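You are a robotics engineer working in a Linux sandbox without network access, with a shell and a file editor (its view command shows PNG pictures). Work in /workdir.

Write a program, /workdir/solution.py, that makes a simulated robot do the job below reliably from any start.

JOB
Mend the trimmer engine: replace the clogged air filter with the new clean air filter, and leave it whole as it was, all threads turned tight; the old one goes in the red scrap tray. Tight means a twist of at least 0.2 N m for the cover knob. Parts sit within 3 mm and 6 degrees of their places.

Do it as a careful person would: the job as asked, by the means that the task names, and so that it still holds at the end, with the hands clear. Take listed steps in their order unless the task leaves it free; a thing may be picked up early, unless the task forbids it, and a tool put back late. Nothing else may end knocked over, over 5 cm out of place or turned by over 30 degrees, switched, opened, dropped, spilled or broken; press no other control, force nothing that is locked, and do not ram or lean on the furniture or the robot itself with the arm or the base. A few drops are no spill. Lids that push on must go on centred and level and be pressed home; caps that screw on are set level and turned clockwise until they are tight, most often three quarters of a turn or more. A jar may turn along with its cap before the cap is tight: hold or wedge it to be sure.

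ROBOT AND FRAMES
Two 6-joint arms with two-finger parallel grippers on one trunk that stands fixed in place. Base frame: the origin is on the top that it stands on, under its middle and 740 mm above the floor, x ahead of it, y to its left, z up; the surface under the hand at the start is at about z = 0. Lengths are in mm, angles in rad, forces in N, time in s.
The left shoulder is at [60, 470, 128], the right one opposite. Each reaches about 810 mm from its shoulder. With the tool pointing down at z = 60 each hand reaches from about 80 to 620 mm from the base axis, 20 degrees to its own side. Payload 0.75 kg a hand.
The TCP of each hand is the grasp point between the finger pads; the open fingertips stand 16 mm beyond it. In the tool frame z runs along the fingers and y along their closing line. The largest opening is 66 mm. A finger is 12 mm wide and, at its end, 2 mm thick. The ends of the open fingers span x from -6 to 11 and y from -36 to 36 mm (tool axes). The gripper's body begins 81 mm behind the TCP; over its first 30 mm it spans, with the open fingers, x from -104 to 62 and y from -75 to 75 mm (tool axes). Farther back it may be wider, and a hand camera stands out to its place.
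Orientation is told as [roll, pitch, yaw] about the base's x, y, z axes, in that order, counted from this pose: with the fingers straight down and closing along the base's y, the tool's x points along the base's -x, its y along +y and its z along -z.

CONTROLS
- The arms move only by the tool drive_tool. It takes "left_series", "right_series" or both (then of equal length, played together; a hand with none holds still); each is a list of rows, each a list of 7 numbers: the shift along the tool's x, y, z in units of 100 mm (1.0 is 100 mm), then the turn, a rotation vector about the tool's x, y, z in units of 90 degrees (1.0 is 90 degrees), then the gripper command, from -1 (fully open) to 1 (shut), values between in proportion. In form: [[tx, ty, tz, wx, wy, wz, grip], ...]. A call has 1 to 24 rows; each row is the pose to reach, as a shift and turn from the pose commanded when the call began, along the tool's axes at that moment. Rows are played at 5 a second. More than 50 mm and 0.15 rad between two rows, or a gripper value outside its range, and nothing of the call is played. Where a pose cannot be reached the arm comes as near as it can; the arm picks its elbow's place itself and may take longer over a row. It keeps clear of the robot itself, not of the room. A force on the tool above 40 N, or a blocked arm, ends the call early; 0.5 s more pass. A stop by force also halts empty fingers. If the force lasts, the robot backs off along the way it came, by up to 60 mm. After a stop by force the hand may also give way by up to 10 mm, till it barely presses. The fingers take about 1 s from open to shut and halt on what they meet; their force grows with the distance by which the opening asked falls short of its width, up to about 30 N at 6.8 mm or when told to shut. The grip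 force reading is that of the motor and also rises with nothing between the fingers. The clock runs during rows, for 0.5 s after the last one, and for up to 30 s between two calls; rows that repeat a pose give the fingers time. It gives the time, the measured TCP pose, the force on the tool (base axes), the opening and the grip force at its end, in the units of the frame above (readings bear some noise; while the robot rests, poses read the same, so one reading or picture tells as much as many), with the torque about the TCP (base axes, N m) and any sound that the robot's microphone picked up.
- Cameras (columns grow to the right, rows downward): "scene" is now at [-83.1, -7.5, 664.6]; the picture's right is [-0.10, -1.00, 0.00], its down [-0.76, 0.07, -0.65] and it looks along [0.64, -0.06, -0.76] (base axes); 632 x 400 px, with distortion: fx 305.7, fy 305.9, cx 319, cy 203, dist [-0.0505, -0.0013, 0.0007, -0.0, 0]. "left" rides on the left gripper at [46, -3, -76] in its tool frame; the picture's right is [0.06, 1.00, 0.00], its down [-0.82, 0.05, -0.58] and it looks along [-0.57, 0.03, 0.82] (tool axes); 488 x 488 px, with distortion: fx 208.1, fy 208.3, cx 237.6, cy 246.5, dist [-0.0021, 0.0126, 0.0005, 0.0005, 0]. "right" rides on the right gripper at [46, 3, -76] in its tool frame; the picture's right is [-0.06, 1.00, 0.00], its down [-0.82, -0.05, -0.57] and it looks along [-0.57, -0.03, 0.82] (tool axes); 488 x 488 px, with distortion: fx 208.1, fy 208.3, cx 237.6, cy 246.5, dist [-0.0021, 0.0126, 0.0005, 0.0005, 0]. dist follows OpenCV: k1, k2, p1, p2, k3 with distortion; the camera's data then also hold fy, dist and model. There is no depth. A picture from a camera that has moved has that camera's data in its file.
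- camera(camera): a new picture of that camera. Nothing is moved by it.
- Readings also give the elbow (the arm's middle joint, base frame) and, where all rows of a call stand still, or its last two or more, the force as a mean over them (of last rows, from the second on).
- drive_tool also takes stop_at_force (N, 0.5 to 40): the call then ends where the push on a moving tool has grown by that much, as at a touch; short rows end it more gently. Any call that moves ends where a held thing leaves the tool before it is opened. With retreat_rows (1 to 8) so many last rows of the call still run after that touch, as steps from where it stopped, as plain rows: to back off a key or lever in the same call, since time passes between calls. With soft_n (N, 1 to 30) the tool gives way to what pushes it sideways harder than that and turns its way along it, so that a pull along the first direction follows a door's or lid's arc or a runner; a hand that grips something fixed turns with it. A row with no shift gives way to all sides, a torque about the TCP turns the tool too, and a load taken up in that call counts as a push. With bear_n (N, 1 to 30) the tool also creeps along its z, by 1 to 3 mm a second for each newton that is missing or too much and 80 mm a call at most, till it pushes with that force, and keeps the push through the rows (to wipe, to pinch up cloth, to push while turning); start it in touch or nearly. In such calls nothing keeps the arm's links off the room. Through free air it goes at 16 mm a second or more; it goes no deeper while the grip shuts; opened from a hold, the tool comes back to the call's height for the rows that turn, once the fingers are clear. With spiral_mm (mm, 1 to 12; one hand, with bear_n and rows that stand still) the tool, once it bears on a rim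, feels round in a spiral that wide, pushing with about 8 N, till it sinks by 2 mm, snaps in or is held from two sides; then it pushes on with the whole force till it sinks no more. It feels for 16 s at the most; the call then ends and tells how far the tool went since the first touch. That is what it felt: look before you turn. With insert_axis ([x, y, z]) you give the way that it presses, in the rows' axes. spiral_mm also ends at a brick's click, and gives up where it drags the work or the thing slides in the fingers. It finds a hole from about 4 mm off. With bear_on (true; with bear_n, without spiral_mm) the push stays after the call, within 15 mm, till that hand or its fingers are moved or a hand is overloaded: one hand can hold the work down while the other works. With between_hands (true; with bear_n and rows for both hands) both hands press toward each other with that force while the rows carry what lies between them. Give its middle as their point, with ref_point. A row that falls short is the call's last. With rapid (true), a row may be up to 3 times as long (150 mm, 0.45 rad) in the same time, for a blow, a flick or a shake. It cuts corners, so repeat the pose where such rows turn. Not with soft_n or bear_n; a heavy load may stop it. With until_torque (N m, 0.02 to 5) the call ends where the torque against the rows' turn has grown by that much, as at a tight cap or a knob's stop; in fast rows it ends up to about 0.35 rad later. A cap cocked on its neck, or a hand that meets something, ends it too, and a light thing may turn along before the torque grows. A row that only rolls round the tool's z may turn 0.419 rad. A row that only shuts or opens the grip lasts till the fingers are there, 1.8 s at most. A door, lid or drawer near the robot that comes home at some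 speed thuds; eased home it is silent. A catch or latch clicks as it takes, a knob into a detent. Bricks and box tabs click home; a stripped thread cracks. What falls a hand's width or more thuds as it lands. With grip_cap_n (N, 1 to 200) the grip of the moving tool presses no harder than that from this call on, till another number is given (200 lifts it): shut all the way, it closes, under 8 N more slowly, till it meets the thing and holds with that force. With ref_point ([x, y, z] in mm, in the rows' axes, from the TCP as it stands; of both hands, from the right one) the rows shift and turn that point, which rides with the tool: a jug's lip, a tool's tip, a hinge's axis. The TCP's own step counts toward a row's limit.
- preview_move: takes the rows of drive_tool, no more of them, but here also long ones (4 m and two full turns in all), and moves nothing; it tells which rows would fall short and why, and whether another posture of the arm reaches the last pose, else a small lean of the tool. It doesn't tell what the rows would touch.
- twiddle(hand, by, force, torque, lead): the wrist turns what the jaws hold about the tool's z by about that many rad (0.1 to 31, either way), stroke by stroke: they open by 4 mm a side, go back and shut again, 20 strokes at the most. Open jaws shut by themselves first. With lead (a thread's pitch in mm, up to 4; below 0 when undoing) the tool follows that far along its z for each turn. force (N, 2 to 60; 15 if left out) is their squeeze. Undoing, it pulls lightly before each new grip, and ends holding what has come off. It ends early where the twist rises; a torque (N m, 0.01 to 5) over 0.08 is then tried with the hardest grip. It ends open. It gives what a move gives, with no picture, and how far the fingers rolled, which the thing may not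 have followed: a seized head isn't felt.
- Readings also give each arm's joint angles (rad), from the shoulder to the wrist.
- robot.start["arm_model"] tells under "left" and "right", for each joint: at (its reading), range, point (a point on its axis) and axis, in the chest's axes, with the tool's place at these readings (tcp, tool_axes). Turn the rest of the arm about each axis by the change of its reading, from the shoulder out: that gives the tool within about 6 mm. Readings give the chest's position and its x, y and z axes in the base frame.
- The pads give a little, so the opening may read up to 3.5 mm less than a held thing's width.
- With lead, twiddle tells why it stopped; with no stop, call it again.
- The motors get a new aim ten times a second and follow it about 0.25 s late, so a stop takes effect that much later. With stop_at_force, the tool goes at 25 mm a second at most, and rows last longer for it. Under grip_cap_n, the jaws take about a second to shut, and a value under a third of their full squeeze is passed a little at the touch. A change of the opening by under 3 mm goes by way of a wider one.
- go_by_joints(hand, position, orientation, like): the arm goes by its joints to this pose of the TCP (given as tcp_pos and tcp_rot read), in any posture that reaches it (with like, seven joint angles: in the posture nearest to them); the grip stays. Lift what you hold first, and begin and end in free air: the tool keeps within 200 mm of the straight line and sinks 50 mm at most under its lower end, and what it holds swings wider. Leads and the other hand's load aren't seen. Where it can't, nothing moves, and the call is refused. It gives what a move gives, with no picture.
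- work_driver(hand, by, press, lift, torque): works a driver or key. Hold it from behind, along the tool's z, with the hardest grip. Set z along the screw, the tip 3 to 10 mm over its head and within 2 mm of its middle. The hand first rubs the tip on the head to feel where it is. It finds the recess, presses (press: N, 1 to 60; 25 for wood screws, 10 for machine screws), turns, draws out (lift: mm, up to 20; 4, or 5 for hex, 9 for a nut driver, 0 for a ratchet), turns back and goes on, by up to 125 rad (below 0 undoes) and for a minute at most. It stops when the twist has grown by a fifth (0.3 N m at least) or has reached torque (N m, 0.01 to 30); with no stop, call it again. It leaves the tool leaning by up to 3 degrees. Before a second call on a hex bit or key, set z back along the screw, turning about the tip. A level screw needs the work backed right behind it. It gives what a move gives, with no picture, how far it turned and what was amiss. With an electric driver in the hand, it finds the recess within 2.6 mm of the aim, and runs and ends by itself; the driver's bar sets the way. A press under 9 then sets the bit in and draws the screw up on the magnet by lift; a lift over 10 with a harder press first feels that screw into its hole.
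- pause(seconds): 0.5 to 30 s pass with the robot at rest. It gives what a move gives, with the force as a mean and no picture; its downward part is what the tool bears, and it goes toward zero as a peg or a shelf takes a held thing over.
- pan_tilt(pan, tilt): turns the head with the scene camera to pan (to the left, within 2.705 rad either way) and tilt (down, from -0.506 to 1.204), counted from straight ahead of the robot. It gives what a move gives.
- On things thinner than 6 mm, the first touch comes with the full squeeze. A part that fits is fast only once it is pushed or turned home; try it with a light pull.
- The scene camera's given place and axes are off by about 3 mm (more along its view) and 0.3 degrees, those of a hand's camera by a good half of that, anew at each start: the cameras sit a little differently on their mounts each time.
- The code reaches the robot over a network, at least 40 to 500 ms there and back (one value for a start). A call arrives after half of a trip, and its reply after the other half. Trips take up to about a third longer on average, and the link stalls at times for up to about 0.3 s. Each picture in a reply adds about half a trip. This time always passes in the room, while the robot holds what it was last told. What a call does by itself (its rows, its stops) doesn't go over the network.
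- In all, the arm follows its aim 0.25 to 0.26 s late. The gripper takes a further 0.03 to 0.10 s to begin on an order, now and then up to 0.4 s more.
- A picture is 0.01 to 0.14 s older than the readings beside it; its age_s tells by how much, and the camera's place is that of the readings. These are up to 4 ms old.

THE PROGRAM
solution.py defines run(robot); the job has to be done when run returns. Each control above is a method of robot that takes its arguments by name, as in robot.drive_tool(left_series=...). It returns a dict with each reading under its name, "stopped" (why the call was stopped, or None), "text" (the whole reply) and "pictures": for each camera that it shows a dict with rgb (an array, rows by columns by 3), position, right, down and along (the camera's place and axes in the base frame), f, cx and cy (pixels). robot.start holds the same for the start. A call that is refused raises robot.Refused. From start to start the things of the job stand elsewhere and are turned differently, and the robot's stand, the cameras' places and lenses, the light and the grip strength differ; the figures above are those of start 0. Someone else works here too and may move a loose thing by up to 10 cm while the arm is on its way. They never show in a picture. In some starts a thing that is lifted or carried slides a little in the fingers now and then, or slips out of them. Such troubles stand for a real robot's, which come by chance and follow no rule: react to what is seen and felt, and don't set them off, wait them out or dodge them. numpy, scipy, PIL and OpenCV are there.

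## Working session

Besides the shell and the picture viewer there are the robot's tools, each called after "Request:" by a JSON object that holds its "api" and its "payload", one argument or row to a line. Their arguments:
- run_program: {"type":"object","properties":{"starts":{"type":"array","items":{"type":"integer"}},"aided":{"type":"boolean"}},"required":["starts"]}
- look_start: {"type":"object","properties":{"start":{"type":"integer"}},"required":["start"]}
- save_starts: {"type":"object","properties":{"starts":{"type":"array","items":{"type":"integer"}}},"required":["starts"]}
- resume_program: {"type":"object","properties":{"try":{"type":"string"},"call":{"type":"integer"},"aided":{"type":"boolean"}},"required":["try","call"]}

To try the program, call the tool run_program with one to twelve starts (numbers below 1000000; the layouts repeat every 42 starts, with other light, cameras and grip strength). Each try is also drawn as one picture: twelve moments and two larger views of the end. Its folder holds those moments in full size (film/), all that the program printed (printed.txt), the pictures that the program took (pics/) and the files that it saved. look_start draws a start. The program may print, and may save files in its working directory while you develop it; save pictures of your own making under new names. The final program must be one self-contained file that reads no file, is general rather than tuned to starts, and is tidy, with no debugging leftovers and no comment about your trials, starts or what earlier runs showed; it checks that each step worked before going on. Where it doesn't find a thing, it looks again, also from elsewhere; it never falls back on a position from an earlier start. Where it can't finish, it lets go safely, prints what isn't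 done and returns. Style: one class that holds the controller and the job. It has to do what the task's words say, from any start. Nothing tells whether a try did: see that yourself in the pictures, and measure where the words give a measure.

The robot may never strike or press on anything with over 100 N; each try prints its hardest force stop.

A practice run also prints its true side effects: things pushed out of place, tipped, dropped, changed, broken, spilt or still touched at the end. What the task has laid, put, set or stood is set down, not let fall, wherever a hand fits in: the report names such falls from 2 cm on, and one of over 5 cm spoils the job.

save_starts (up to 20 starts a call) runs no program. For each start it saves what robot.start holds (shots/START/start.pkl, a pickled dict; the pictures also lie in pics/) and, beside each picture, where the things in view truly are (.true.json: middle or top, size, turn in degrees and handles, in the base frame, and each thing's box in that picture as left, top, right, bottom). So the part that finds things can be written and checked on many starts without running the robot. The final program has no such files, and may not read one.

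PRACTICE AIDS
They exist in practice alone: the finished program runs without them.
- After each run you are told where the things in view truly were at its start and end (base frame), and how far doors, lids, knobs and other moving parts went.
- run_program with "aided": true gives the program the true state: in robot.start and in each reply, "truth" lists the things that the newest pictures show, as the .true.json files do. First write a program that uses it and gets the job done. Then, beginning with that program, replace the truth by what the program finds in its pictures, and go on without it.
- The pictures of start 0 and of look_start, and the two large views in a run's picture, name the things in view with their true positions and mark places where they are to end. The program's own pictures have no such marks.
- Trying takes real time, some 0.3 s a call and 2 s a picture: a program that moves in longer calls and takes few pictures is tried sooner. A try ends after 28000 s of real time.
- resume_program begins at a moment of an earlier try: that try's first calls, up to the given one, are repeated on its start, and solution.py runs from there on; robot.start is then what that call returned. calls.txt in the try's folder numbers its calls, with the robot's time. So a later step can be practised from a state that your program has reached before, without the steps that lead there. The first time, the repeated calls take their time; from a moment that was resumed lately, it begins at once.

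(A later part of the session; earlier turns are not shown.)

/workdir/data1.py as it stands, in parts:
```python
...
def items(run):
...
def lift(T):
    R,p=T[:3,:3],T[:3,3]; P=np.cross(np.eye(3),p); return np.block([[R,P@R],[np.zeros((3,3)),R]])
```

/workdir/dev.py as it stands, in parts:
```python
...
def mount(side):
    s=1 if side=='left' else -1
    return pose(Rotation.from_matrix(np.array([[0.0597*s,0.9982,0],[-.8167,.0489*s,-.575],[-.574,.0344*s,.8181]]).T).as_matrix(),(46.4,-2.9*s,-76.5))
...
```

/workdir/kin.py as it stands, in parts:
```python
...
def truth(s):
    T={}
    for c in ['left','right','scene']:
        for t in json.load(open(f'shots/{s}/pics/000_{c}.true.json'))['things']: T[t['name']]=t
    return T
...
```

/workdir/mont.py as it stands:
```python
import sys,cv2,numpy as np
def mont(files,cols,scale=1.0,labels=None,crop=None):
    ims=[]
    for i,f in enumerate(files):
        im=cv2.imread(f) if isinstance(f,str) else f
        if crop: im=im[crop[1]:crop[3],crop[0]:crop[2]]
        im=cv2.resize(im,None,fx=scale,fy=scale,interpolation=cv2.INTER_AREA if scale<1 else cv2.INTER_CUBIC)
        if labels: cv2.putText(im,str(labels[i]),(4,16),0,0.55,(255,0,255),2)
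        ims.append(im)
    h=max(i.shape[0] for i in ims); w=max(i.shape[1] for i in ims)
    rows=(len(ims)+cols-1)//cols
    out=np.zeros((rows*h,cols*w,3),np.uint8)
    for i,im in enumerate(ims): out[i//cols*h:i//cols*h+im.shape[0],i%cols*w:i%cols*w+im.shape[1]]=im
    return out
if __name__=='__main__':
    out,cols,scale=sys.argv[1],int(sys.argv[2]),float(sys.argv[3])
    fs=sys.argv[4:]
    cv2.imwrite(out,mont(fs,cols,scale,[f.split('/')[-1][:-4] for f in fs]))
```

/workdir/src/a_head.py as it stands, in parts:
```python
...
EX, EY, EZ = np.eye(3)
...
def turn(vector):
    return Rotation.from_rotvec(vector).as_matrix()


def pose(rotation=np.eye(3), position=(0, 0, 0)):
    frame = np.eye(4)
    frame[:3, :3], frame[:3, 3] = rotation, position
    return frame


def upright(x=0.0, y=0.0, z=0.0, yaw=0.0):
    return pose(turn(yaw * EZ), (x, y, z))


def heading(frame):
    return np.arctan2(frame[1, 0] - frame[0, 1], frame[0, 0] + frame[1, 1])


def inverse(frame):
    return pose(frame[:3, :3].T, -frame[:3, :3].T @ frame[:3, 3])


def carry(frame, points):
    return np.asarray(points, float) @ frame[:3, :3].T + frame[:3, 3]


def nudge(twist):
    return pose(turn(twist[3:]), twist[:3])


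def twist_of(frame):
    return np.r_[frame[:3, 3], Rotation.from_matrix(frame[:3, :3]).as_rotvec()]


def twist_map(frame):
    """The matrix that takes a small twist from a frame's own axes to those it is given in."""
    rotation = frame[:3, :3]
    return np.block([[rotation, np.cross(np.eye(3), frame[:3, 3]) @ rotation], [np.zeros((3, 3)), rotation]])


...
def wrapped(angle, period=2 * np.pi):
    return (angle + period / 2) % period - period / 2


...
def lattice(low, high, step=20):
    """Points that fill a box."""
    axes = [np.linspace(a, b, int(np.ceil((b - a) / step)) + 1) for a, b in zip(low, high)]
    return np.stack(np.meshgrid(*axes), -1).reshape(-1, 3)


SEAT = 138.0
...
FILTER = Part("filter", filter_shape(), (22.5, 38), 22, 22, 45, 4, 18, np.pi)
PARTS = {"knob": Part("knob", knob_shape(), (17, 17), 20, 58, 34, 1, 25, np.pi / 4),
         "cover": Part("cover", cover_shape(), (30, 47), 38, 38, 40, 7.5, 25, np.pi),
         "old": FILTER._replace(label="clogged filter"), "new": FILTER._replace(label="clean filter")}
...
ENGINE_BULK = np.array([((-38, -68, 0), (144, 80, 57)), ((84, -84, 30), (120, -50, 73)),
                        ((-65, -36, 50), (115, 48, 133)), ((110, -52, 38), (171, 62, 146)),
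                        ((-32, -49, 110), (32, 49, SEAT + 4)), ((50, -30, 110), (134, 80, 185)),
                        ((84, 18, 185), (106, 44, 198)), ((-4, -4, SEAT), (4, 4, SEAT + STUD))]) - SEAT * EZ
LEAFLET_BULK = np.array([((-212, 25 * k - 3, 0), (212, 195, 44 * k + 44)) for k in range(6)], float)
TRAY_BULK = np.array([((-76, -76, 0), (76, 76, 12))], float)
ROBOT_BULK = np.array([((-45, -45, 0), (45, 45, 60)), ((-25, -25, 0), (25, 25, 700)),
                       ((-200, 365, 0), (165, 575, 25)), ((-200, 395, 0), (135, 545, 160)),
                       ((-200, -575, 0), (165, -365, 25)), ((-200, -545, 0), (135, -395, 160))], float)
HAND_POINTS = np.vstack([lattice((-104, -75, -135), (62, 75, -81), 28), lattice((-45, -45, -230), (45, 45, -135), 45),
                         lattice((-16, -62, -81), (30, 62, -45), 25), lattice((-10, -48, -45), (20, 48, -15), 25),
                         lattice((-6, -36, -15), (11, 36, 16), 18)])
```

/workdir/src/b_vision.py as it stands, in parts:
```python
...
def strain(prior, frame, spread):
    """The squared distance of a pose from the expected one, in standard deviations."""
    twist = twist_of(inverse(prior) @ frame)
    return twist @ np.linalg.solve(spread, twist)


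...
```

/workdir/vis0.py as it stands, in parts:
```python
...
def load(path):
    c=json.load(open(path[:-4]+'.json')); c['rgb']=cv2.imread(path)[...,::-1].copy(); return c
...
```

View /workdir/v/a.png

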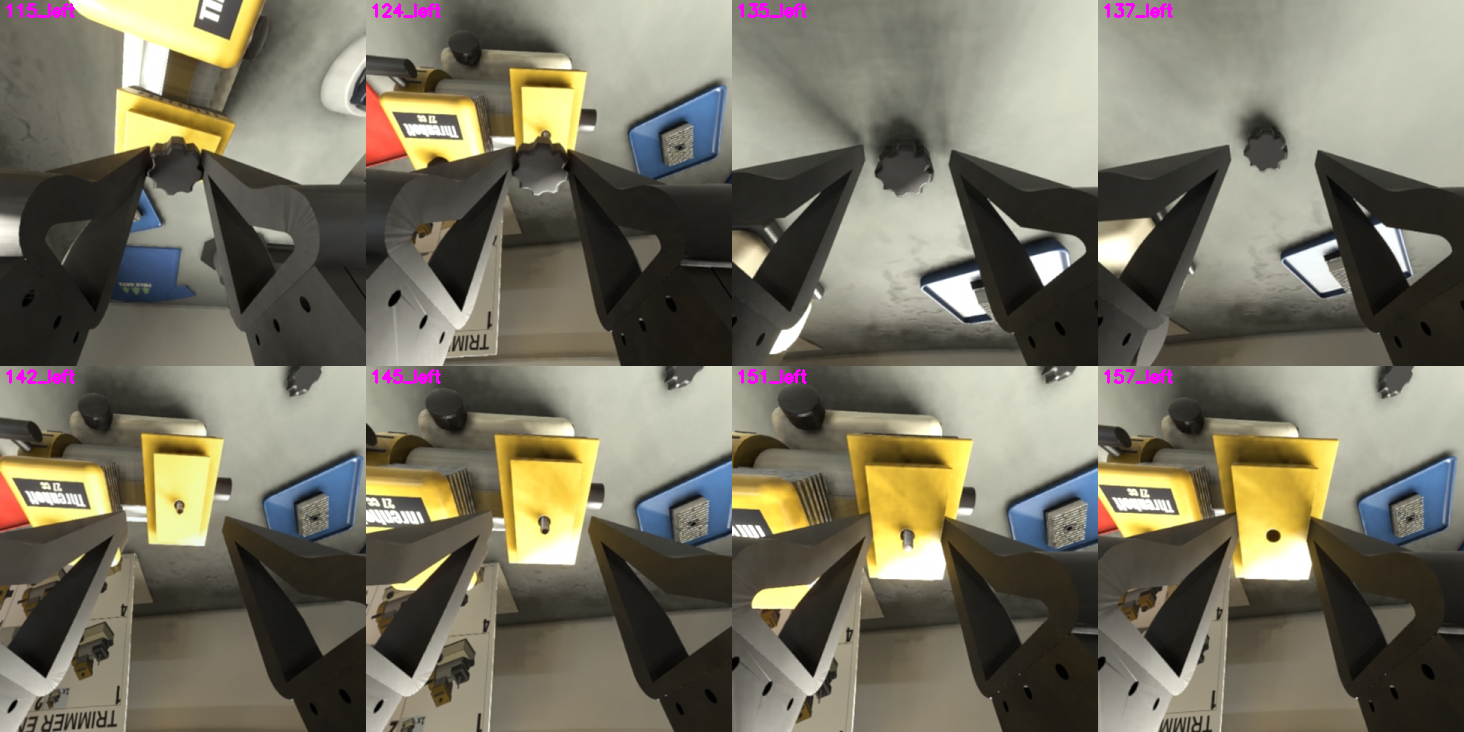

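```bash
cd /workdir && cat > src/c_arm.py <<'EOF'


# Arms

JOINTS = [0, 1, 3, 4, 5, 6]
STICKING = np.array([2.5, 10.5, 8.8, 4.4, 5.3, 4.2]) / 1000
DOWN = pose(np.diag([-1.0, 1.0, -1.0]))
WRIST, SPAN, REACH, SWIVEL = 200.0, 605.8, 600.0, 2.7
Chain = namedtuple("Chain", "zero points axes tool")


def chain_of(model, chest):
    axes = np.array(model["axis"])[JOINTS]
    tool = pose(Rotation.from_matrix(np.transpose(model["tool_axes"])).as_matrix(), np.add(model["tcp"], chest))
    return Chain(np.array(model["at"])[JOINTS], np.array(model["point"])[JOINTS] + chest,
                 axes / np.linalg.norm(axes, axis=1, keepdims=True), tool)


def forward(chain, angles):
    """The tool's pose at these joint angles, and the twist of each joint in the base frame."""
    frame, points, axes = np.eye(4), [], []
    for point, axis, angle in zip(chain.points, chain.axes, angles - chain.zero):
        points.append(carry(frame, point))
        axes.append(frame[:3, :3] @ axis)
        rotation = turn(angle * axis)
        frame = frame @ pose(rotation, point - rotation @ point)
    return frame @ chain.tool, np.hstack([np.cross(points, axes), axes]).T


def solve(chain, goal, angles):
    """The joint angles near the given ones that bring the tool to a pose."""
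    weights = np.repeat([1.0, 200.0], 3)
    for _ in range(12):
        tool, twists = forward(chain, angles)
        error = weights * twist_of(inverse(tool) @ goal)
        if np.abs(error).max() < 0.01:
            break
        slopes = weights[:, None] * (twist_map(inverse(tool)) @ twists)
        angles = angles + np.linalg.solve(slopes.T @ slopes + 25 * np.eye(6), slopes.T @ error).clip(-0.3, 0.3)
    return angles


def polar(tool, shoulder):
    """A tool's pose as its bearing and range from a shoulder, its height, its swivel and its tilt."""
    x, y = tool[:2, 3] - shoulder[:2]
    bearing, level = np.arctan2(y, x), tool @ DOWN
    tilt = twist_of(upright(yaw=-heading(level)) @ level)[3:5]
    return np.r_[bearing, np.hypot(x, y), tool[2, 3], wrapped(heading(level) - bearing), tilt]


def from_polar(stations, shoulder):
    """The tool's poses for rows of polar(), drawn in toward the shoulder where they are out of reach."""
    bearing, radius, height, swivel = stations[:, :4].T
    tools = np.tile(np.eye(4), (len(stations), 1, 1))
    tools[:, :3, :3] = turn(np.outer(bearing + swivel, EZ)) @ turn(np.c_[stations[:, 4:], 0 * height]) @ DOWN[:3, :3]
    out = np.c_[np.cos(bearing), np.sin(bearing), 0 * height]
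    wrist = np.outer(height - shoulder[2], EZ) - WRIST * tools[:, :3, 2]
    ahead = np.sum(wrist * out, 1)
    farthest = np.sqrt(REACH ** 2 - np.sum(wrist ** 2, 1) + ahead ** 2) - ahead
    tools[:, :3, 3] = np.minimum(radius, farthest)[:, None] * out + np.c_[np.tile(shoulder[:2], (len(out), 1)), height]
    return tools


def within_reach(tools, shoulder, lift=0.0):
    """Which tool poses the arm reaches, also when they are raised by lift."""
    wrist = tools[:, :3, 3] - WRIST * tools[:, :3, 2] + lift * EZ - shoulder
    swivel = wrapped(heading(tools @ DOWN) - np.arctan2(wrist[:, 1], wrist[:, 0]))
    return (np.linalg.norm(wrist, axis=1) < REACH) & (np.abs(swivel) <= SWIVEL)


def gaps(points, obstacles):
    """For each set of points, its distance from the nearest of the obstacles: (frame, boxes)."""
    nearest = np.full(len(points), np.inf)
    for frame, boxes in obstacles:
        local = carry(inverse(frame), points).astype(np.float32)
        for low, high in boxes.astype(np.float32):
            outside = np.maximum(np.maximum(low - local, local - high), 0)
            nearest = np.minimum(nearest, np.einsum("ijk,ijk->ij", outside, outside).min(1))
    return np.sqrt(nearest)


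def clearance(tools, shoulder, obstacles, body=HAND_POINTS):
    """How far the hand and the forearm keep from the obstacles at each of the tool's poses."""
    wrist = tools[:, :3, 3] - WRIST * tools[:, :3, 2] - shoulder
    level = np.linalg.norm(wrist[:, :2], axis=1, keepdims=True)
    slope = np.arctan2(wrist[:, 2:], level) - np.arccos(np.minimum(np.hypot(level, wrist[:, 2:]) / SPAN, 1))
    along = np.c_[np.cos(slope) * wrist[:, :2] / level, np.sin(slope)]
    forearm = shoulder + wrist[:, None] - np.arange(0, 301, 30)[:, None] * along[:, None]
    hand = body @ tools[:, :3, :3].transpose(0, 2, 1) + tools[:, None, :3, 3]
    return np.minimum(gaps(hand, obstacles), gaps(forearm, obstacles) - 40)


def route(start, goal, shoulder, cruise):
    """Poses that rise from start to a cruising height, swing round the shoulder and sink to goal."""
    corners = np.array([polar(tool, shoulder) for tool in (start, start, goal, goal)])
    corners[1:3, 2] = np.maximum(corners[1:3, 2], cruise)
    stations = []
    for a, b in zip(corners, corners[1:]):
        change = np.abs(b - a)
        length = np.linalg.norm(change[:3] * (max(a[1], b[1]), 1, 1))
        rotation = np.hypot((b - a)[[0, 3]].sum(), np.linalg.norm(change[4:]))
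        count = int(np.ceil(max(length / 30, rotation / 0.12)))
        stations += list(np.linspace(a, b, count + 1)[1:])
    return from_polar(np.array(stations or [corners[-1]]), shoulder)


def grasp(part, lean=0.0):
    """The tool's pose in a part's frame when it grips it, leaning about the line on which the fingers close."""
    over = pose(turn(lean * EX), (0, 0, part.hold - 12 + 5 * abs(lean))) @ upright(z=12, yaw=np.pi / 2)
    return over @ DOWN
EOF
sed -i 's/    return np.arctan2(frame\[1, 0\] - frame\[0, 1\], frame\[0, 0\] + frame\[1, 1\])/    return np.arctan2(frame[..., 1, 0] - frame[..., 0, 1], frame[..., 0, 0] + frame[..., 1, 1])/' src/a_head.py
cat > t4.py <<'EOF'
exec(''.join(open(f'src/{n}.py').read() for n in('a_head','b_vision','c_arm')))
import pickle,time,sys; from kin import truth
np.set_printoptions(precision=2,suppress=True,linewidth=220)
SH={'left':np.array([60,470,128.]),'right':np.array([60,-470,128.])}
def world(s):
    T=truth(s); k=T['cover knob']; E=upright(*k['centre'][:2],SEAT,np.radians(k['yaw'])); O=[(E,ENGINE_BULK),(np.eye(4),ROBOT_BULK)]
    if 'engine leaflet' in T: t=T['engine leaflet']; O.append((upright(*t['centre'][:2],0,np.radians(t['yaw']))@upright(0,-96.5),LEAFLET_BULK))
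    tr=[(upright(*T[n]['centre'][:2],0,np.radians(T[n]['yaw'])),TRAY_BULK) for n in('red scrap tray','blue spares tray') if n in T]
    f=T['clean air filter']; F=upright(*f['centre'][:2],f['centre'][2]+11,np.radians(f['yaw']))
    return E,O,tr,F
if __name__=='__main__':
  print(grasp(FILTER).round(2))
  for s in range(int(sys.argv[1]),42,2):
    E,O,tr,F=world(s); t0=time.time()
    P=lattice((70,-200,22),(490,200,22),20); P=P[gaps(P[:,None],O+tr)>55]
    C=np.array([upright(*p,y) for p in P for y in np.arange(12)*np.pi/12]); out=[]
    R={}
    for side in SH:
        for lean in(0,.25,.5):
            best=np.full(len(C),-99.)
            for flip in(0,np.pi):
                for sg in({1,-1} if lean else {1}):
                    G=C@upright(yaw=flip)@grasp(FILTER,sg*lean); ok=np.flatnonzero(within_reach(G,SH[side],60))
                    if len(ok): best[ok]=np.maximum(best[ok],clearance(G[ok],SH[side],O))
            R[side,lean]=best
    for a,b in((0,0),(0,.25),(0,.5),(.25,.25),(.25,.5),(.5,.5)):
        m=np.minimum(R['left',a],R['right',b]); i=m.argmax(); out.append('%3d (%3d %4d)'%(m[i],*C[i,:2,3]))
    print(s,' | '.join(out),'%.0fs'%(time.time()-t0),flush=True)
EOF
(python3 t4.py 0 > o0 & python3 t4.py 1 > o1; wait); head -4 o0; cat o0 o1 | grep '|' | sort -n
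```

```text
[[-0. -1.  0.  0.]
 [-1.  0.  0.  0.]
 [ 0.  0. -1.  4.]
 [ 0.  0.  0.  1.]]
0  34 (110  100) |  34 ( 90  140) |  43 ( 70  180) |  34 ( 90  140) |  43 ( 70  180) |  43 ( 70  180) 2s
1  59 (150 -100) |  59 (150 -100) |  59 (150 -100) |  59 (130 -140) |  59 (130 -140) |  67 (130 -180) 2s
2  12 (350    0) |  15 (390   60) |  15 (410  100) |  15 (390   60) |  15 (410  100) |  15 (410  100) 2s
3  42 (130 -100) |  36 (150 -100) |  36 (130 -100) |  46 (110 -140) |  46 (110 -140) |  45 ( 90 -160) 2s
4  52 (150  100) |  51 (110  140) |  57 (110  160) |  51 (110  140) |  57 (110  160) |  57 (110  160) 3s
5  24 (110 -100) |  20 (110 -100) |  31 (430   80) |  24 ( 90 -140) |  31 (430   80) |  31 (430   80) 2s
6  25 (110  100) |  33 ( 90  140) |  43 ( 70  180) |  33 ( 90  140) |  43 ( 70  180) |  43 ( 70  180) 2s
7  36 (130  100) |  37 ( 90  140) |  39 ( 90  200) |  37 ( 90  140) |  39 ( 90  200) |  39 ( 90  200) 2s
8  42 (130 -100) |  38 (130 -100) |  38 (130 -100) |  51 (110 -140) |  51 (110 -140) |  50 ( 90 -160) 2s
9  18 ( 90 -100) |  18 ( 90 -100) |  18 ( 90 -100) |  25 ( 90 -120) |  25 ( 90 -120) |  34 ( 70 -180) 2s
10  19 (110 -100) |  21 ( 70  120) |  19 (110 -100) |  26 ( 90 -140) |  26 ( 90 -140) |  36 ( 70 -180) 2s
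11  42 (130 -100) |  39 (150 -100) |  40 (130 -100) |  51 (110 -140) |  58 (470   20) |  78 (490   20) 2s
12  70 (190  -60) |  68 (190  -60) |  67 (190  -60) |  68 (130  -60) |  71 (190  -40) |  66 (170    0) 2s
13  35 (130 -100) |  37 ( 90  140) |  38 ( 70  180) |  37 ( 90 -140) |  38 ( 70  180) |  43 ( 70 -180) 2s
14  58 (390    0) |  71 (410   40) |  79 (430   80) |  75 (410   20) |  79 (430   80) |  79 (430   80) 2s
15  42 (130 -100) |  38 (130 -100) |  38 (130 -100) |  42 (110 -120) |  41 (110 -140) |  45 ( 90 -140) 3s
16  35 (390    0) |  55 (410   20) |  54 (390   60) |  58 (410   20) |  54 (390   60) |  54 (390   60) 2s
17  41 (390    0) |  48 (410   20) |  49 (410  100) |  48 (410   20) |  49 (410  100) |  49 (410  100) 2s
18  42 (130 -100) |  39 (130  140) |  43 ( 70  180) |  39 (130  140) |  43 ( 70  180) |  43 ( 70 -180) 3s
19  23 (110  100) |  23 ( 70  140) |  23 ( 70  200) |  23 ( 70  140) |  23 ( 70  200) |  23 ( 70  200) 2s
20  27 (390    0) |  25 (390    0) |  36 (410  100) |  25 (390    0) |  38 (410  100) |  35 (410  100) 2s
21  22 (110  100) |  22 ( 70  120) |  33 (430   80) |  23 ( 70 -140) |  33 (430   80) |  33 (430   80) 2s
22  29 (110 -100) |  29 (110 -100) |  29 (110 -100) |  35 ( 90 -140) |  35 ( 90 -140) |  43 ( 70 -180) 2s
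23  26 (390    0) |  36 (410   40) |  52 (410   60) |  42 (410   20) |  51 (410   60) |  44 (410   60) 2s
24  19 (350   20) |  34 (410   40) |  43 (390  100) |  34 (410   40) |  43 (390  100) |  43 (390  100) 2s
25  18 (330   40) |  23 (330   80) |  30 (330  100) |  24 (350   60) |  30 (330  100) |  30 (330  100) 2s
26  37 (130  100) |  37 ( 90  140) |  43 ( 70  180) |  37 ( 90  140) |  43 ( 70  180) |  43 ( 70  180) 2s
27  15 ( 90 -100) |  15 (390   40) |  24 (370  100) |  21 ( 70 -140) |  24 (370  100) |  24 (370  100) 2s
28  12 ( 90  100) |  15 ( 90  160) |  12 ( 90  180) |  23 ( 70 -140) |  23 ( 70 -140) |  43 ( 70 -180) 1s
29  38 (390    0) |  55 (410   40) |  60 (430   80) |  49 (410   40) |  60 (430   80) |  60 (430   80) 2s
30  38 (390    0) |  34 (430   40) |  32 (430   40) |  39 (430  -20) |  38 (410    0) |  40 (410  -20) 2s
31  18 (390    0) |  36 (410   20) |  60 (430   40) |  53 (450    0) |  60 (430   40) |  60 (430   40) 2s
32  36 (130 -100) |  36 (130 -100) |  36 (130 -100) |  38 (110 -140) |  38 (110 -140) |  40 (110 -200) 2s
33  39 (130 -100) |  34 (110 -100) |  34 (110 -100) |  37 ( 90 -140) |  37 ( 90 -140) |  43 ( 70 -180) 2s
34  42 (130  100) |  47 (110  140) |  44 ( 90  160) |  47 (110  140) |  44 ( 90  160) |  44 ( 90  160) 2s
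35  64 (150  100) |  67 (150  140) |  62 (170  180) |  67 (150  140) |  62 (170  180) |  62 (170  180) 3s
36  57 (150 -100) |  52 (150 -100) |  52 (150 -100) |  59 (170 -140) |  59 (170 -140) |  64 (110 -160) 3s
37  24 (110 -100) |  23 (130 -100) |  23 (130 -100) |  32 ( 90 -140) |  32 ( 90 -140) |  32 ( 70 -160) 2s
38  14 ( 90  100) |  23 ( 70  140) |  23 ( 70  200) |  23 ( 70  140) |  23 ( 70  200) |  23 ( 70  200) 1s
39  22 (110 -100) |  20 (110 -100) |  21 (110 -100) |  23 ( 70 -140) |  23 ( 70 -140) |  23 ( 70 -200) 2s
40  80 (190  -80) |  78 (190  -80) |  80 (190  -80) |  89 (190 -120) |  89 (190 -120) |  86 (230 -180) 3s
41  43 (150  100) |  47 (110  140) |  49 (130  200) |  47 (110  140) |  49 (130  200) |  49 (130  200) 2s
```

```bash
cd /workdir && rm -f v/a.png; ls runs/012_start39/pics | grep png | tail -14 | tr '\n' ' '; python3 mont.py v/a.png 4 0.7 $(ls runs/012_start39/pics/*left.png | tail -12); python3 - <<'EOF'
import pickle
for n,a,o in pickle.load(open('/workdir/runs/009_start0/log.pkl','rb')):
    if o.get('stopped'): print(o['stopped']); print(o['text'][:900])
for n,a,o in pickle.load(open('/workdir/runs/011_start6/log.pkl','rb'))[:8]:
    if n=='drive_tool': print([l for l in o['text'].split('\n') if not l.startswith(('right','chest','head','left','time'))],o['stopped'])
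EOF
```

```text
069_left.png 071_left.png 075_left.png 077_left.png 080_left.png 082_left.png 084_left.png 088_left.png 092_left.png 094_left.png 096_left.png 100_left.png 102_left.png 106_left.png stopped in row 1 (left hand): the force on the tool changed by as much as was asked; the commanded pose now lies on the row's line, as far along as the tool got
time: 147.6
left_tcp_pos: [181.3, 227.5, 23.5]
left_tcp_rot: [-0.091, 0.012, -0.122]
left_wrist_force: [1.1, -1.7, 0.0]
left_moment: [-0.22, -0.09, 0.02]
left_width: 30.7
left_gripper_force: 20.7
left_joint angles: [1.059, -0.058, 0.0, 2.396, 0.096, 0.738, 0.869]
left_elbow: [79.7, 432.9, 431.0]
right_tcp_pos: [298.6, -402.3, 323.8]
right_tcp_rot: [0.011, 0.005, -0.002]
right_wrist_force: [0.8, -0.2, 0.2]
right_moment: [0.02, 0.01, -0.02]
right_width: 65.9
right_gripper_force: 0.1
right_joint angles: [0.267, -0.318, 0.0, 1.578, 0.012, 1.885, 0.272]
right_elbow: [23.7, -481.1, 432.1]
left joints allow a turn about the tool's z of: [3.84, -2.094]
chest position: [0.1, -0.0, 128.2]
chest axes: [[1.0, 0.0, 0.0], [0.0, 1.0, 0.0], [0.0, 0.0, 1.0]]
head pan, tilt: [-0.098, 0.867]
stopped in row 1 (left hand): the force on the tool changed by as much as was asked; the commanded pose now lies on 
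[] None
[] None
[] None
[] None
```

View /workdir/v/a.png

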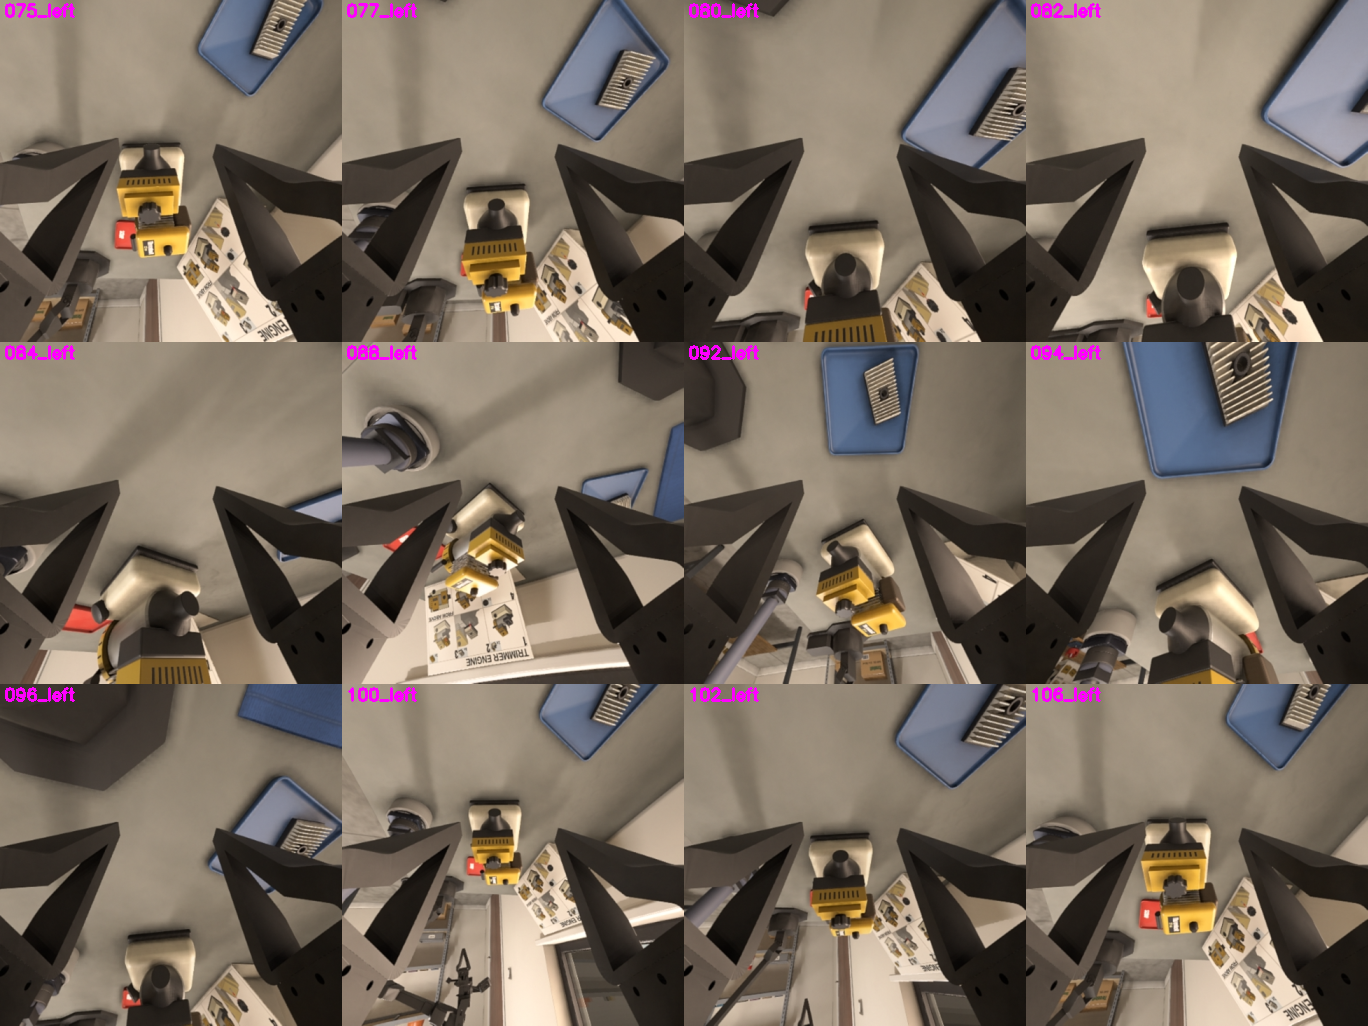

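```bash
cd /workdir && cat > src/z_debug.py <<'EOF'


import pickle, time, traceback
np.set_printoptions(precision=1, suppress=True, linewidth=200)


class Debug(Mechanic):
    VERBOSE = 1

    def __init__(self, robot):
        self.n, self.log, self.traces, self.truth, self.depth = 0, [], [], {}, 0
        super().__init__(robot)

    def call(self, control, **arguments):
        out = super().call(control, **arguments)
        self.n += 1
        self.log.append((self.n, control, arguments, {k: v for k, v in out.items() if k not in ("pictures", "arm_model")}))
        if control == "camera":
            self.truth = {t["name"]: t for t in out.get("truth", [])}
        extra = [l for l in out["text"].split("\n") if l and not l.startswith(("right", "chest", "head", "left", "time", "truth"))]
        if control != "camera" and (extra or out["stopped"]):
            print("    !", self.n, [e[:130] for e in extra] or out["stopped"][:130])
        return out

    def drive(self, side, tools, **options):
        stopped = super().drive(side, tools, **options)
        if self.VERBOSE:
            e = self.frame(side)[:3, 3] - tools[-1][:3, 3]
            a = np.degrees(twist_of(inverse(tools[-1]) @ self.frame(side))[3:])
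            r = self.readings
            print(f"    d{self.n} t{r['time']:.0f} {side[0]} to", tools[-1][:3, 3].round(0), "err", e, a, "F", r[side + "_wrist_force"], "w", r[side + "_width"], "n", len(tools), "STOP" if stopped else "")
        return stopped

    def spin(self, side, angle, *a, **options):
        stopped = super().spin(side, angle, *a, **options)
        r = self.readings
        print(f"    s{self.n} t{r['time']:.0f} spin {angle:.2f} F", r[side + "_wrist_force"], "M", r[side + "_moment"], "w", r[side + "_width"], "j6", r[side + "_joint angles"][6], "STOP" if stopped else "")
        return stopped

    def trace(self, side, name, picture, mask, prior, spread, fit):
        model = self.engine_model() if name == "engine" else None
        self.traces.append(dict(n=self.n, side=side, name=name, mask=np.packbits(mask), prior=prior, spread=spread, fit=tuple(fit), model=model and tuple(model), owner=self.owner.get(name)))
        t = twist_of(inverse(prior) @ fit.frame)
        print(f"    p{self.n} {name}/{self.owner.get(name, '')} sup {fit.support:.2f} n {fit.count} strain {strain(prior, fit.frame, spread):.0f}", t[:3], np.degrees(t[3:]))

    def look(self, side, *names):
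        seen = super().look(side, *names)
        out = []
        for name in seen:
            if name in PARTS and self.owner[name] != "table":
                f = inverse(self.frame("engine")) @ self.frame(name)
                if np.hypot(*f[:2, 3]) < 15:
                    out += [name, f[:3, 3] - PARTS[name].seat * EZ, np.degrees(twist_of(upright(yaw=-heading(f)) @ f)[3:5]), "yaw %.1f" % np.degrees(heading(f))]
                if self.owner[name] in SIDES:
                    w = self.within[name]
                    out += ["inhand", w[:3, 3], np.degrees(w[:2, 2])]
        for key, t in self.truth.items():
            for name, tag in (("knob", "cover knob"), ("cover", "filter cover"), ("old", "clogged air filter"), ("new", "clean air filter")):
                if key == tag and name in seen:
                    out += ["T", name, t["centre"], t["yaw"], t.get("tilt"), "est", carry(self.frame(name), (0, 0, -PARTS[name].height / 2))]
            if key == "trimmer engine" and "engine" in seen:
                out += ["TE", t["centre"][:2], t["yaw"]]
        if out:
            print("      =", *out)
        return seen


def _announce(method):
    def wrapper(self, *a, **k):
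        print(f"[{method.__name__} {' '.join(x for x in a if isinstance(x, str))}] n={self.n} t={self.readings['time']:.0f}")
        t0 = time.process_time()
        out = method(self, *a, **k)
        if method.__name__ in ("plan", "stroke"):
            print("   ->", [(x if not isinstance(x, np.ndarray) else (x[:3, 3].round().tolist(), round(np.degrees(heading(x))), x[:2, 2].round(2).tolist())) for x in out], "%.1fs" % (time.process_time() - t0))
        return out
    return wrapper


for _name in "survey visit plan stroke reach_for lift_off set_down thread_on undo_knob start_knob tighten_knob search recover".split():
    setattr(Debug, _name, _announce(getattr(Mechanic, _name)))


def run(robot):
    m = Debug(robot)
    try:
        m.mend()
    finally:
        print("END t", m.readings["time"], "calls", m.n, "offsets", (1000 * m.state[:6]).round(), m.state[6:9], (1000 * m.state[9:15]).round(), m.state[15:18])
        pickle.dump(dict(log=m.log, traces=m.traces, mount=m.mount), open("log.pkl", "wb"))
EOF
cat > build.sh <<'EOF'
#!/bin/bash
# build.sh [final | extra files...]
cd /workdir
if [ "$1" = final ]; then cat src/a_head.py src/b_vision.py src/c_arm.py src/d_job.py > solution.py
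else cat src/a_head.py src/b_vision.py src/c_arm.py src/d_job.py src/z_debug.py "$@" > solution.py; fi
python3 -m py_compile solution.py && wc -l solution.py
EOF
chmod +x build.sh; ./build.sh
cat > mock.py <<'EOF'
# kinematic mock: perfect arm, perfect sight; tests planning and the flow only
exec(''.join(open(f'src/{n}.py').read() for n in('a_head','b_vision','c_arm','d_job')))
import pickle,sys,time; from kin import truth
np.set_printoptions(precision=1,suppress=True,linewidth=200)
class Robot:
    class Refused(Exception): pass
    def __init__(s,n):
        s.start=pickle.load(open(f'shots/{n}/start.pkl','rb')); s.r=dict(s.start); s.t=0; s.calls=0; s.worst=(99,None); s.m=None
        s.ch={h:chain_of(s.start['arm_model'][h],s.start['chest position']) for h in SIDES}; s.q={h:np.array(s.start[h+'_joint angles'])[JOINTS] for h in SIDES}; s.c=dict(s.q)
    def drive_tool(s,**k):
        h='left' if 'left_series' in k else 'right'; rows=np.array(k[h+'_series']); assert 1<=len(rows)<=24
        C=forward(s.ch[h],s.c[h])[0]; prev=C; stop=None; m=s.m; tools=[]
        for r in rows:
            G=C@nudge(np.r_[r[:3]*100,r[3:6]*np.pi/2]); t=twist_of(inverse(prev)@G); prev=G
            assert np.linalg.norm(t[:3])<50 and (np.linalg.norm(t[3:])<.15 or (abs(r[:5]).max()==0 and abs(t[5])<.419)),t
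            s.c[h]=solve(s.ch[h],G,s.c[h]); e=twist_of(inverse(G)@forward(s.ch[h],s.c[h])[0]); c=s.c[h]
            if abs(e[:3]).max()>.5 or c[2]<.22 or c[2]>3.05 or c[4]>2.15 or abs(c[5])>2.85 or c[1]>1.2 or abs(c[3])>2.5 or c[4]<.15: print('   LIMIT',h,(c*10),e[:3],G[:3,3])
            s.q[h]=s.q[h].clip(c-STICKING,c+STICKING); s.t+=.2; tools.append(forward(s.ch[h],s.q[h])[0])
            n=m.held(h)
            if n and 'stop_at_force' in k:
                f=tools[-1]@m.within[n]; on=np.hypot(*(f[:2,3]-m.frame('engine')[:2,3]))<10
                if f[2,3]<((SEAT+PARTS[n].seat+7*(n=='knob')) if on else PARTS[n].height+m.floor(f)): stop='force'; s.c[h]=s.q[h]; break
        tools=np.array(tools)
        if m.scenery:
            near=np.hypot(*(tools[:,:2,3]-m.frame('engine')[:2,3]).T)<25
            if (~near).any():
                O=[o for o in m.obstacles(*PARTS) if o[1] is not TRAY_BULK]; n=m.held(h); body=HAND_POINTS if not n else np.vstack([HAND_POINTS,carry(m.within[n],lattice(*bulk_of(PARTS[n])[0]))])
                cl=clearance(tools[~near],m.shoulder[h],O,body); 
                if cl.min()<s.worst[0]: s.worst=(round(float(cl.min())),h,n,tools[~near][cl.argmin(),:3,3].round())
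        s.t+=.8; s.calls+=1; T=forward(s.ch[h],s.q[h])[0]; w=33*(1-rows[-1,6])
        if w==0: w=PARTS[m.held(h) or m.target].width
        q=np.zeros(7); q[JOINTS]=s.q[h]
        s.r=dict(s.r,**{h+'_tcp_pos':T[:3,3],h+'_tcp_rot':Rotation.from_matrix((T@DOWN)[:3,:3]).as_euler('xyz'),h+'_joint angles':q,h+'_width':w,'stopped':stop,'time':s.t}); return s.r
class Mock(Mechanic):
    def __init__(s,n):
        r=Robot(n); r.m=s; super().__init__(r); s.T=truth(n); s.turned=0; s.pics=0; s.notes=[]
    def take_stock(s):
        for h in SIDES: s.rest(h); s.mount[h]=np.eye(4)
        T=s.T; U=lambda n,z:upright(*T[n]['centre'][:2],z,np.radians(T[n]['yaw']))
        s.suppose('engine',U('cover knob',SEAT)); s.suppose('tray',U('red scrap tray',0) if 'red scrap tray' in T else upright(270,-280))
        s.scenery=[(U('blue spares tray',0),TRAY_BULK),(U('engine leaflet',0)@upright(0,-96.5) if 'engine leaflet' in T else upright(400,-140,0,-np.pi/2),LEAFLET_BULK)]
        s.suppose('new',U('clean air filter',22)); s.visit('new',s.frame('new'))
    def look(s,side,*names): s.pics+=1; return {'engine',*names,s.held(side)}
    def close_on(s,side,name): s.target=name; super().close_on(side,name)
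    def knob_is_loose(s,side):
        if s.owner['knob']!='engine': return False
        s.turned+=s.last; return s.turned>8
    def spin(s,side,a,*x,**k): s.last=a; return super().spin(side,a,*x,**k)
    def tighten_knob(s): pass
    def plan(s,name,*a,**k):
        t=time.time(); o=super().plan(name,*a,**k); s.notes.append(f"{name[0]}{o[0][0].upper()}{'' if np.hypot(*o[1][:2,2])<.05 else '%.2f'%np.hypot(*o[1][:2,2])}>{o[2][0,3]:.0f},{o[2][1,3]:.0f}"+(f'({time.time()-t:.0f}s)' if time.time()-t>2 else '')); return o
if __name__=='__main__':
    for n in map(int,sys.argv[1:]):
        m=Mock(n); m.mend(); st=m.stroke(); print(n,st[0][0],st[1],'%.1f'%(st[3]-st[2]),*m.notes,'t%.0f'%m.robot.t,m.pics,m.robot.worst,flush=True)
EOF
time python3 mock.py 0 35 31 2>&1 | tail -30
```

```text
1450 solution.py
0 l 0.0 5.3 kL>450,110 cL>250,250 oL0.20>130,150(2s) oR0.20>259,-286 nL>274,56 cL>274,56 kL>274,56 t225 49 (19, 'right', 'old', array([119.,  52., 285.]))
35 r 0.2 1.8 kR0.20>150,-230 cL0.34>490,110 oR0.48>278,-359 nL0.34>362,-11 cL0.34>362,-11 kR0.20>362,-11 t246 47 (42, 'right', None, array([373., -45., 244.]))
   LIMIT left [10.6  7.   4.7  3.7 21.7 11.2] [0. 0. 0.] [240.5  29.7 248. ]
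   LIMIT left [10.5  6.8  4.7  3.2 22.   9.8] [-0. -0. -0.] [246.5  41.3 255.9]
   LIMIT left [10.5  6.8  4.7  2.7 22.2  8.3] [-0. -0. -0.] [253.9  49.8 255.9]
   LIMIT left [10.4  6.8  4.7  2.2 22.4  6.9] [-0.  0. -0.] [261.6  56.9 255.9]
   LIMIT left [10.4  6.8  4.7  1.6 22.5  5.4] [-0.  0. -0.] [269.9  62.9 256. ]
   LIMIT left [10.4  6.8  4.7  1.1 22.5  3.9] [-0.  0. -0.] [278.6  67.7 256. ]
   LIMIT left [10.3  6.7  4.7  0.6 22.3  2.4] [-0. -0. -0.] [288.7  70.  255.6]
   LIMIT left [10.2  6.7  4.7  0.2 22.2  0.9] [-0. -0. -0.] [298.6  73.2 255.7]
   LIMIT left [10.1  6.7  4.7 -0.2 22.  -0.5] [-0. -0. -0.] [308.9  75.8 255.8]
   LIMIT left [10.   6.7  4.7 -0.5 21.8 -2. ] [-0. -0. -0.] [319.7  78.  255.9]
   LIMIT left [ 9.9  6.7  4.7 -0.7 21.5 -3.4] [-0. -0. -0.] [330.8  80.  256. ]
31 l 0.0 5.3 kL>170,230 cL>410,130 oR>266,-345 nL0.48>174,10 cL>174,10 kL>174,10 t216 44 (6, 'left', None, array([394., -65.,  56.]))
real	0m15.295s
user	0m14.434s
sys	0m0.230s
```

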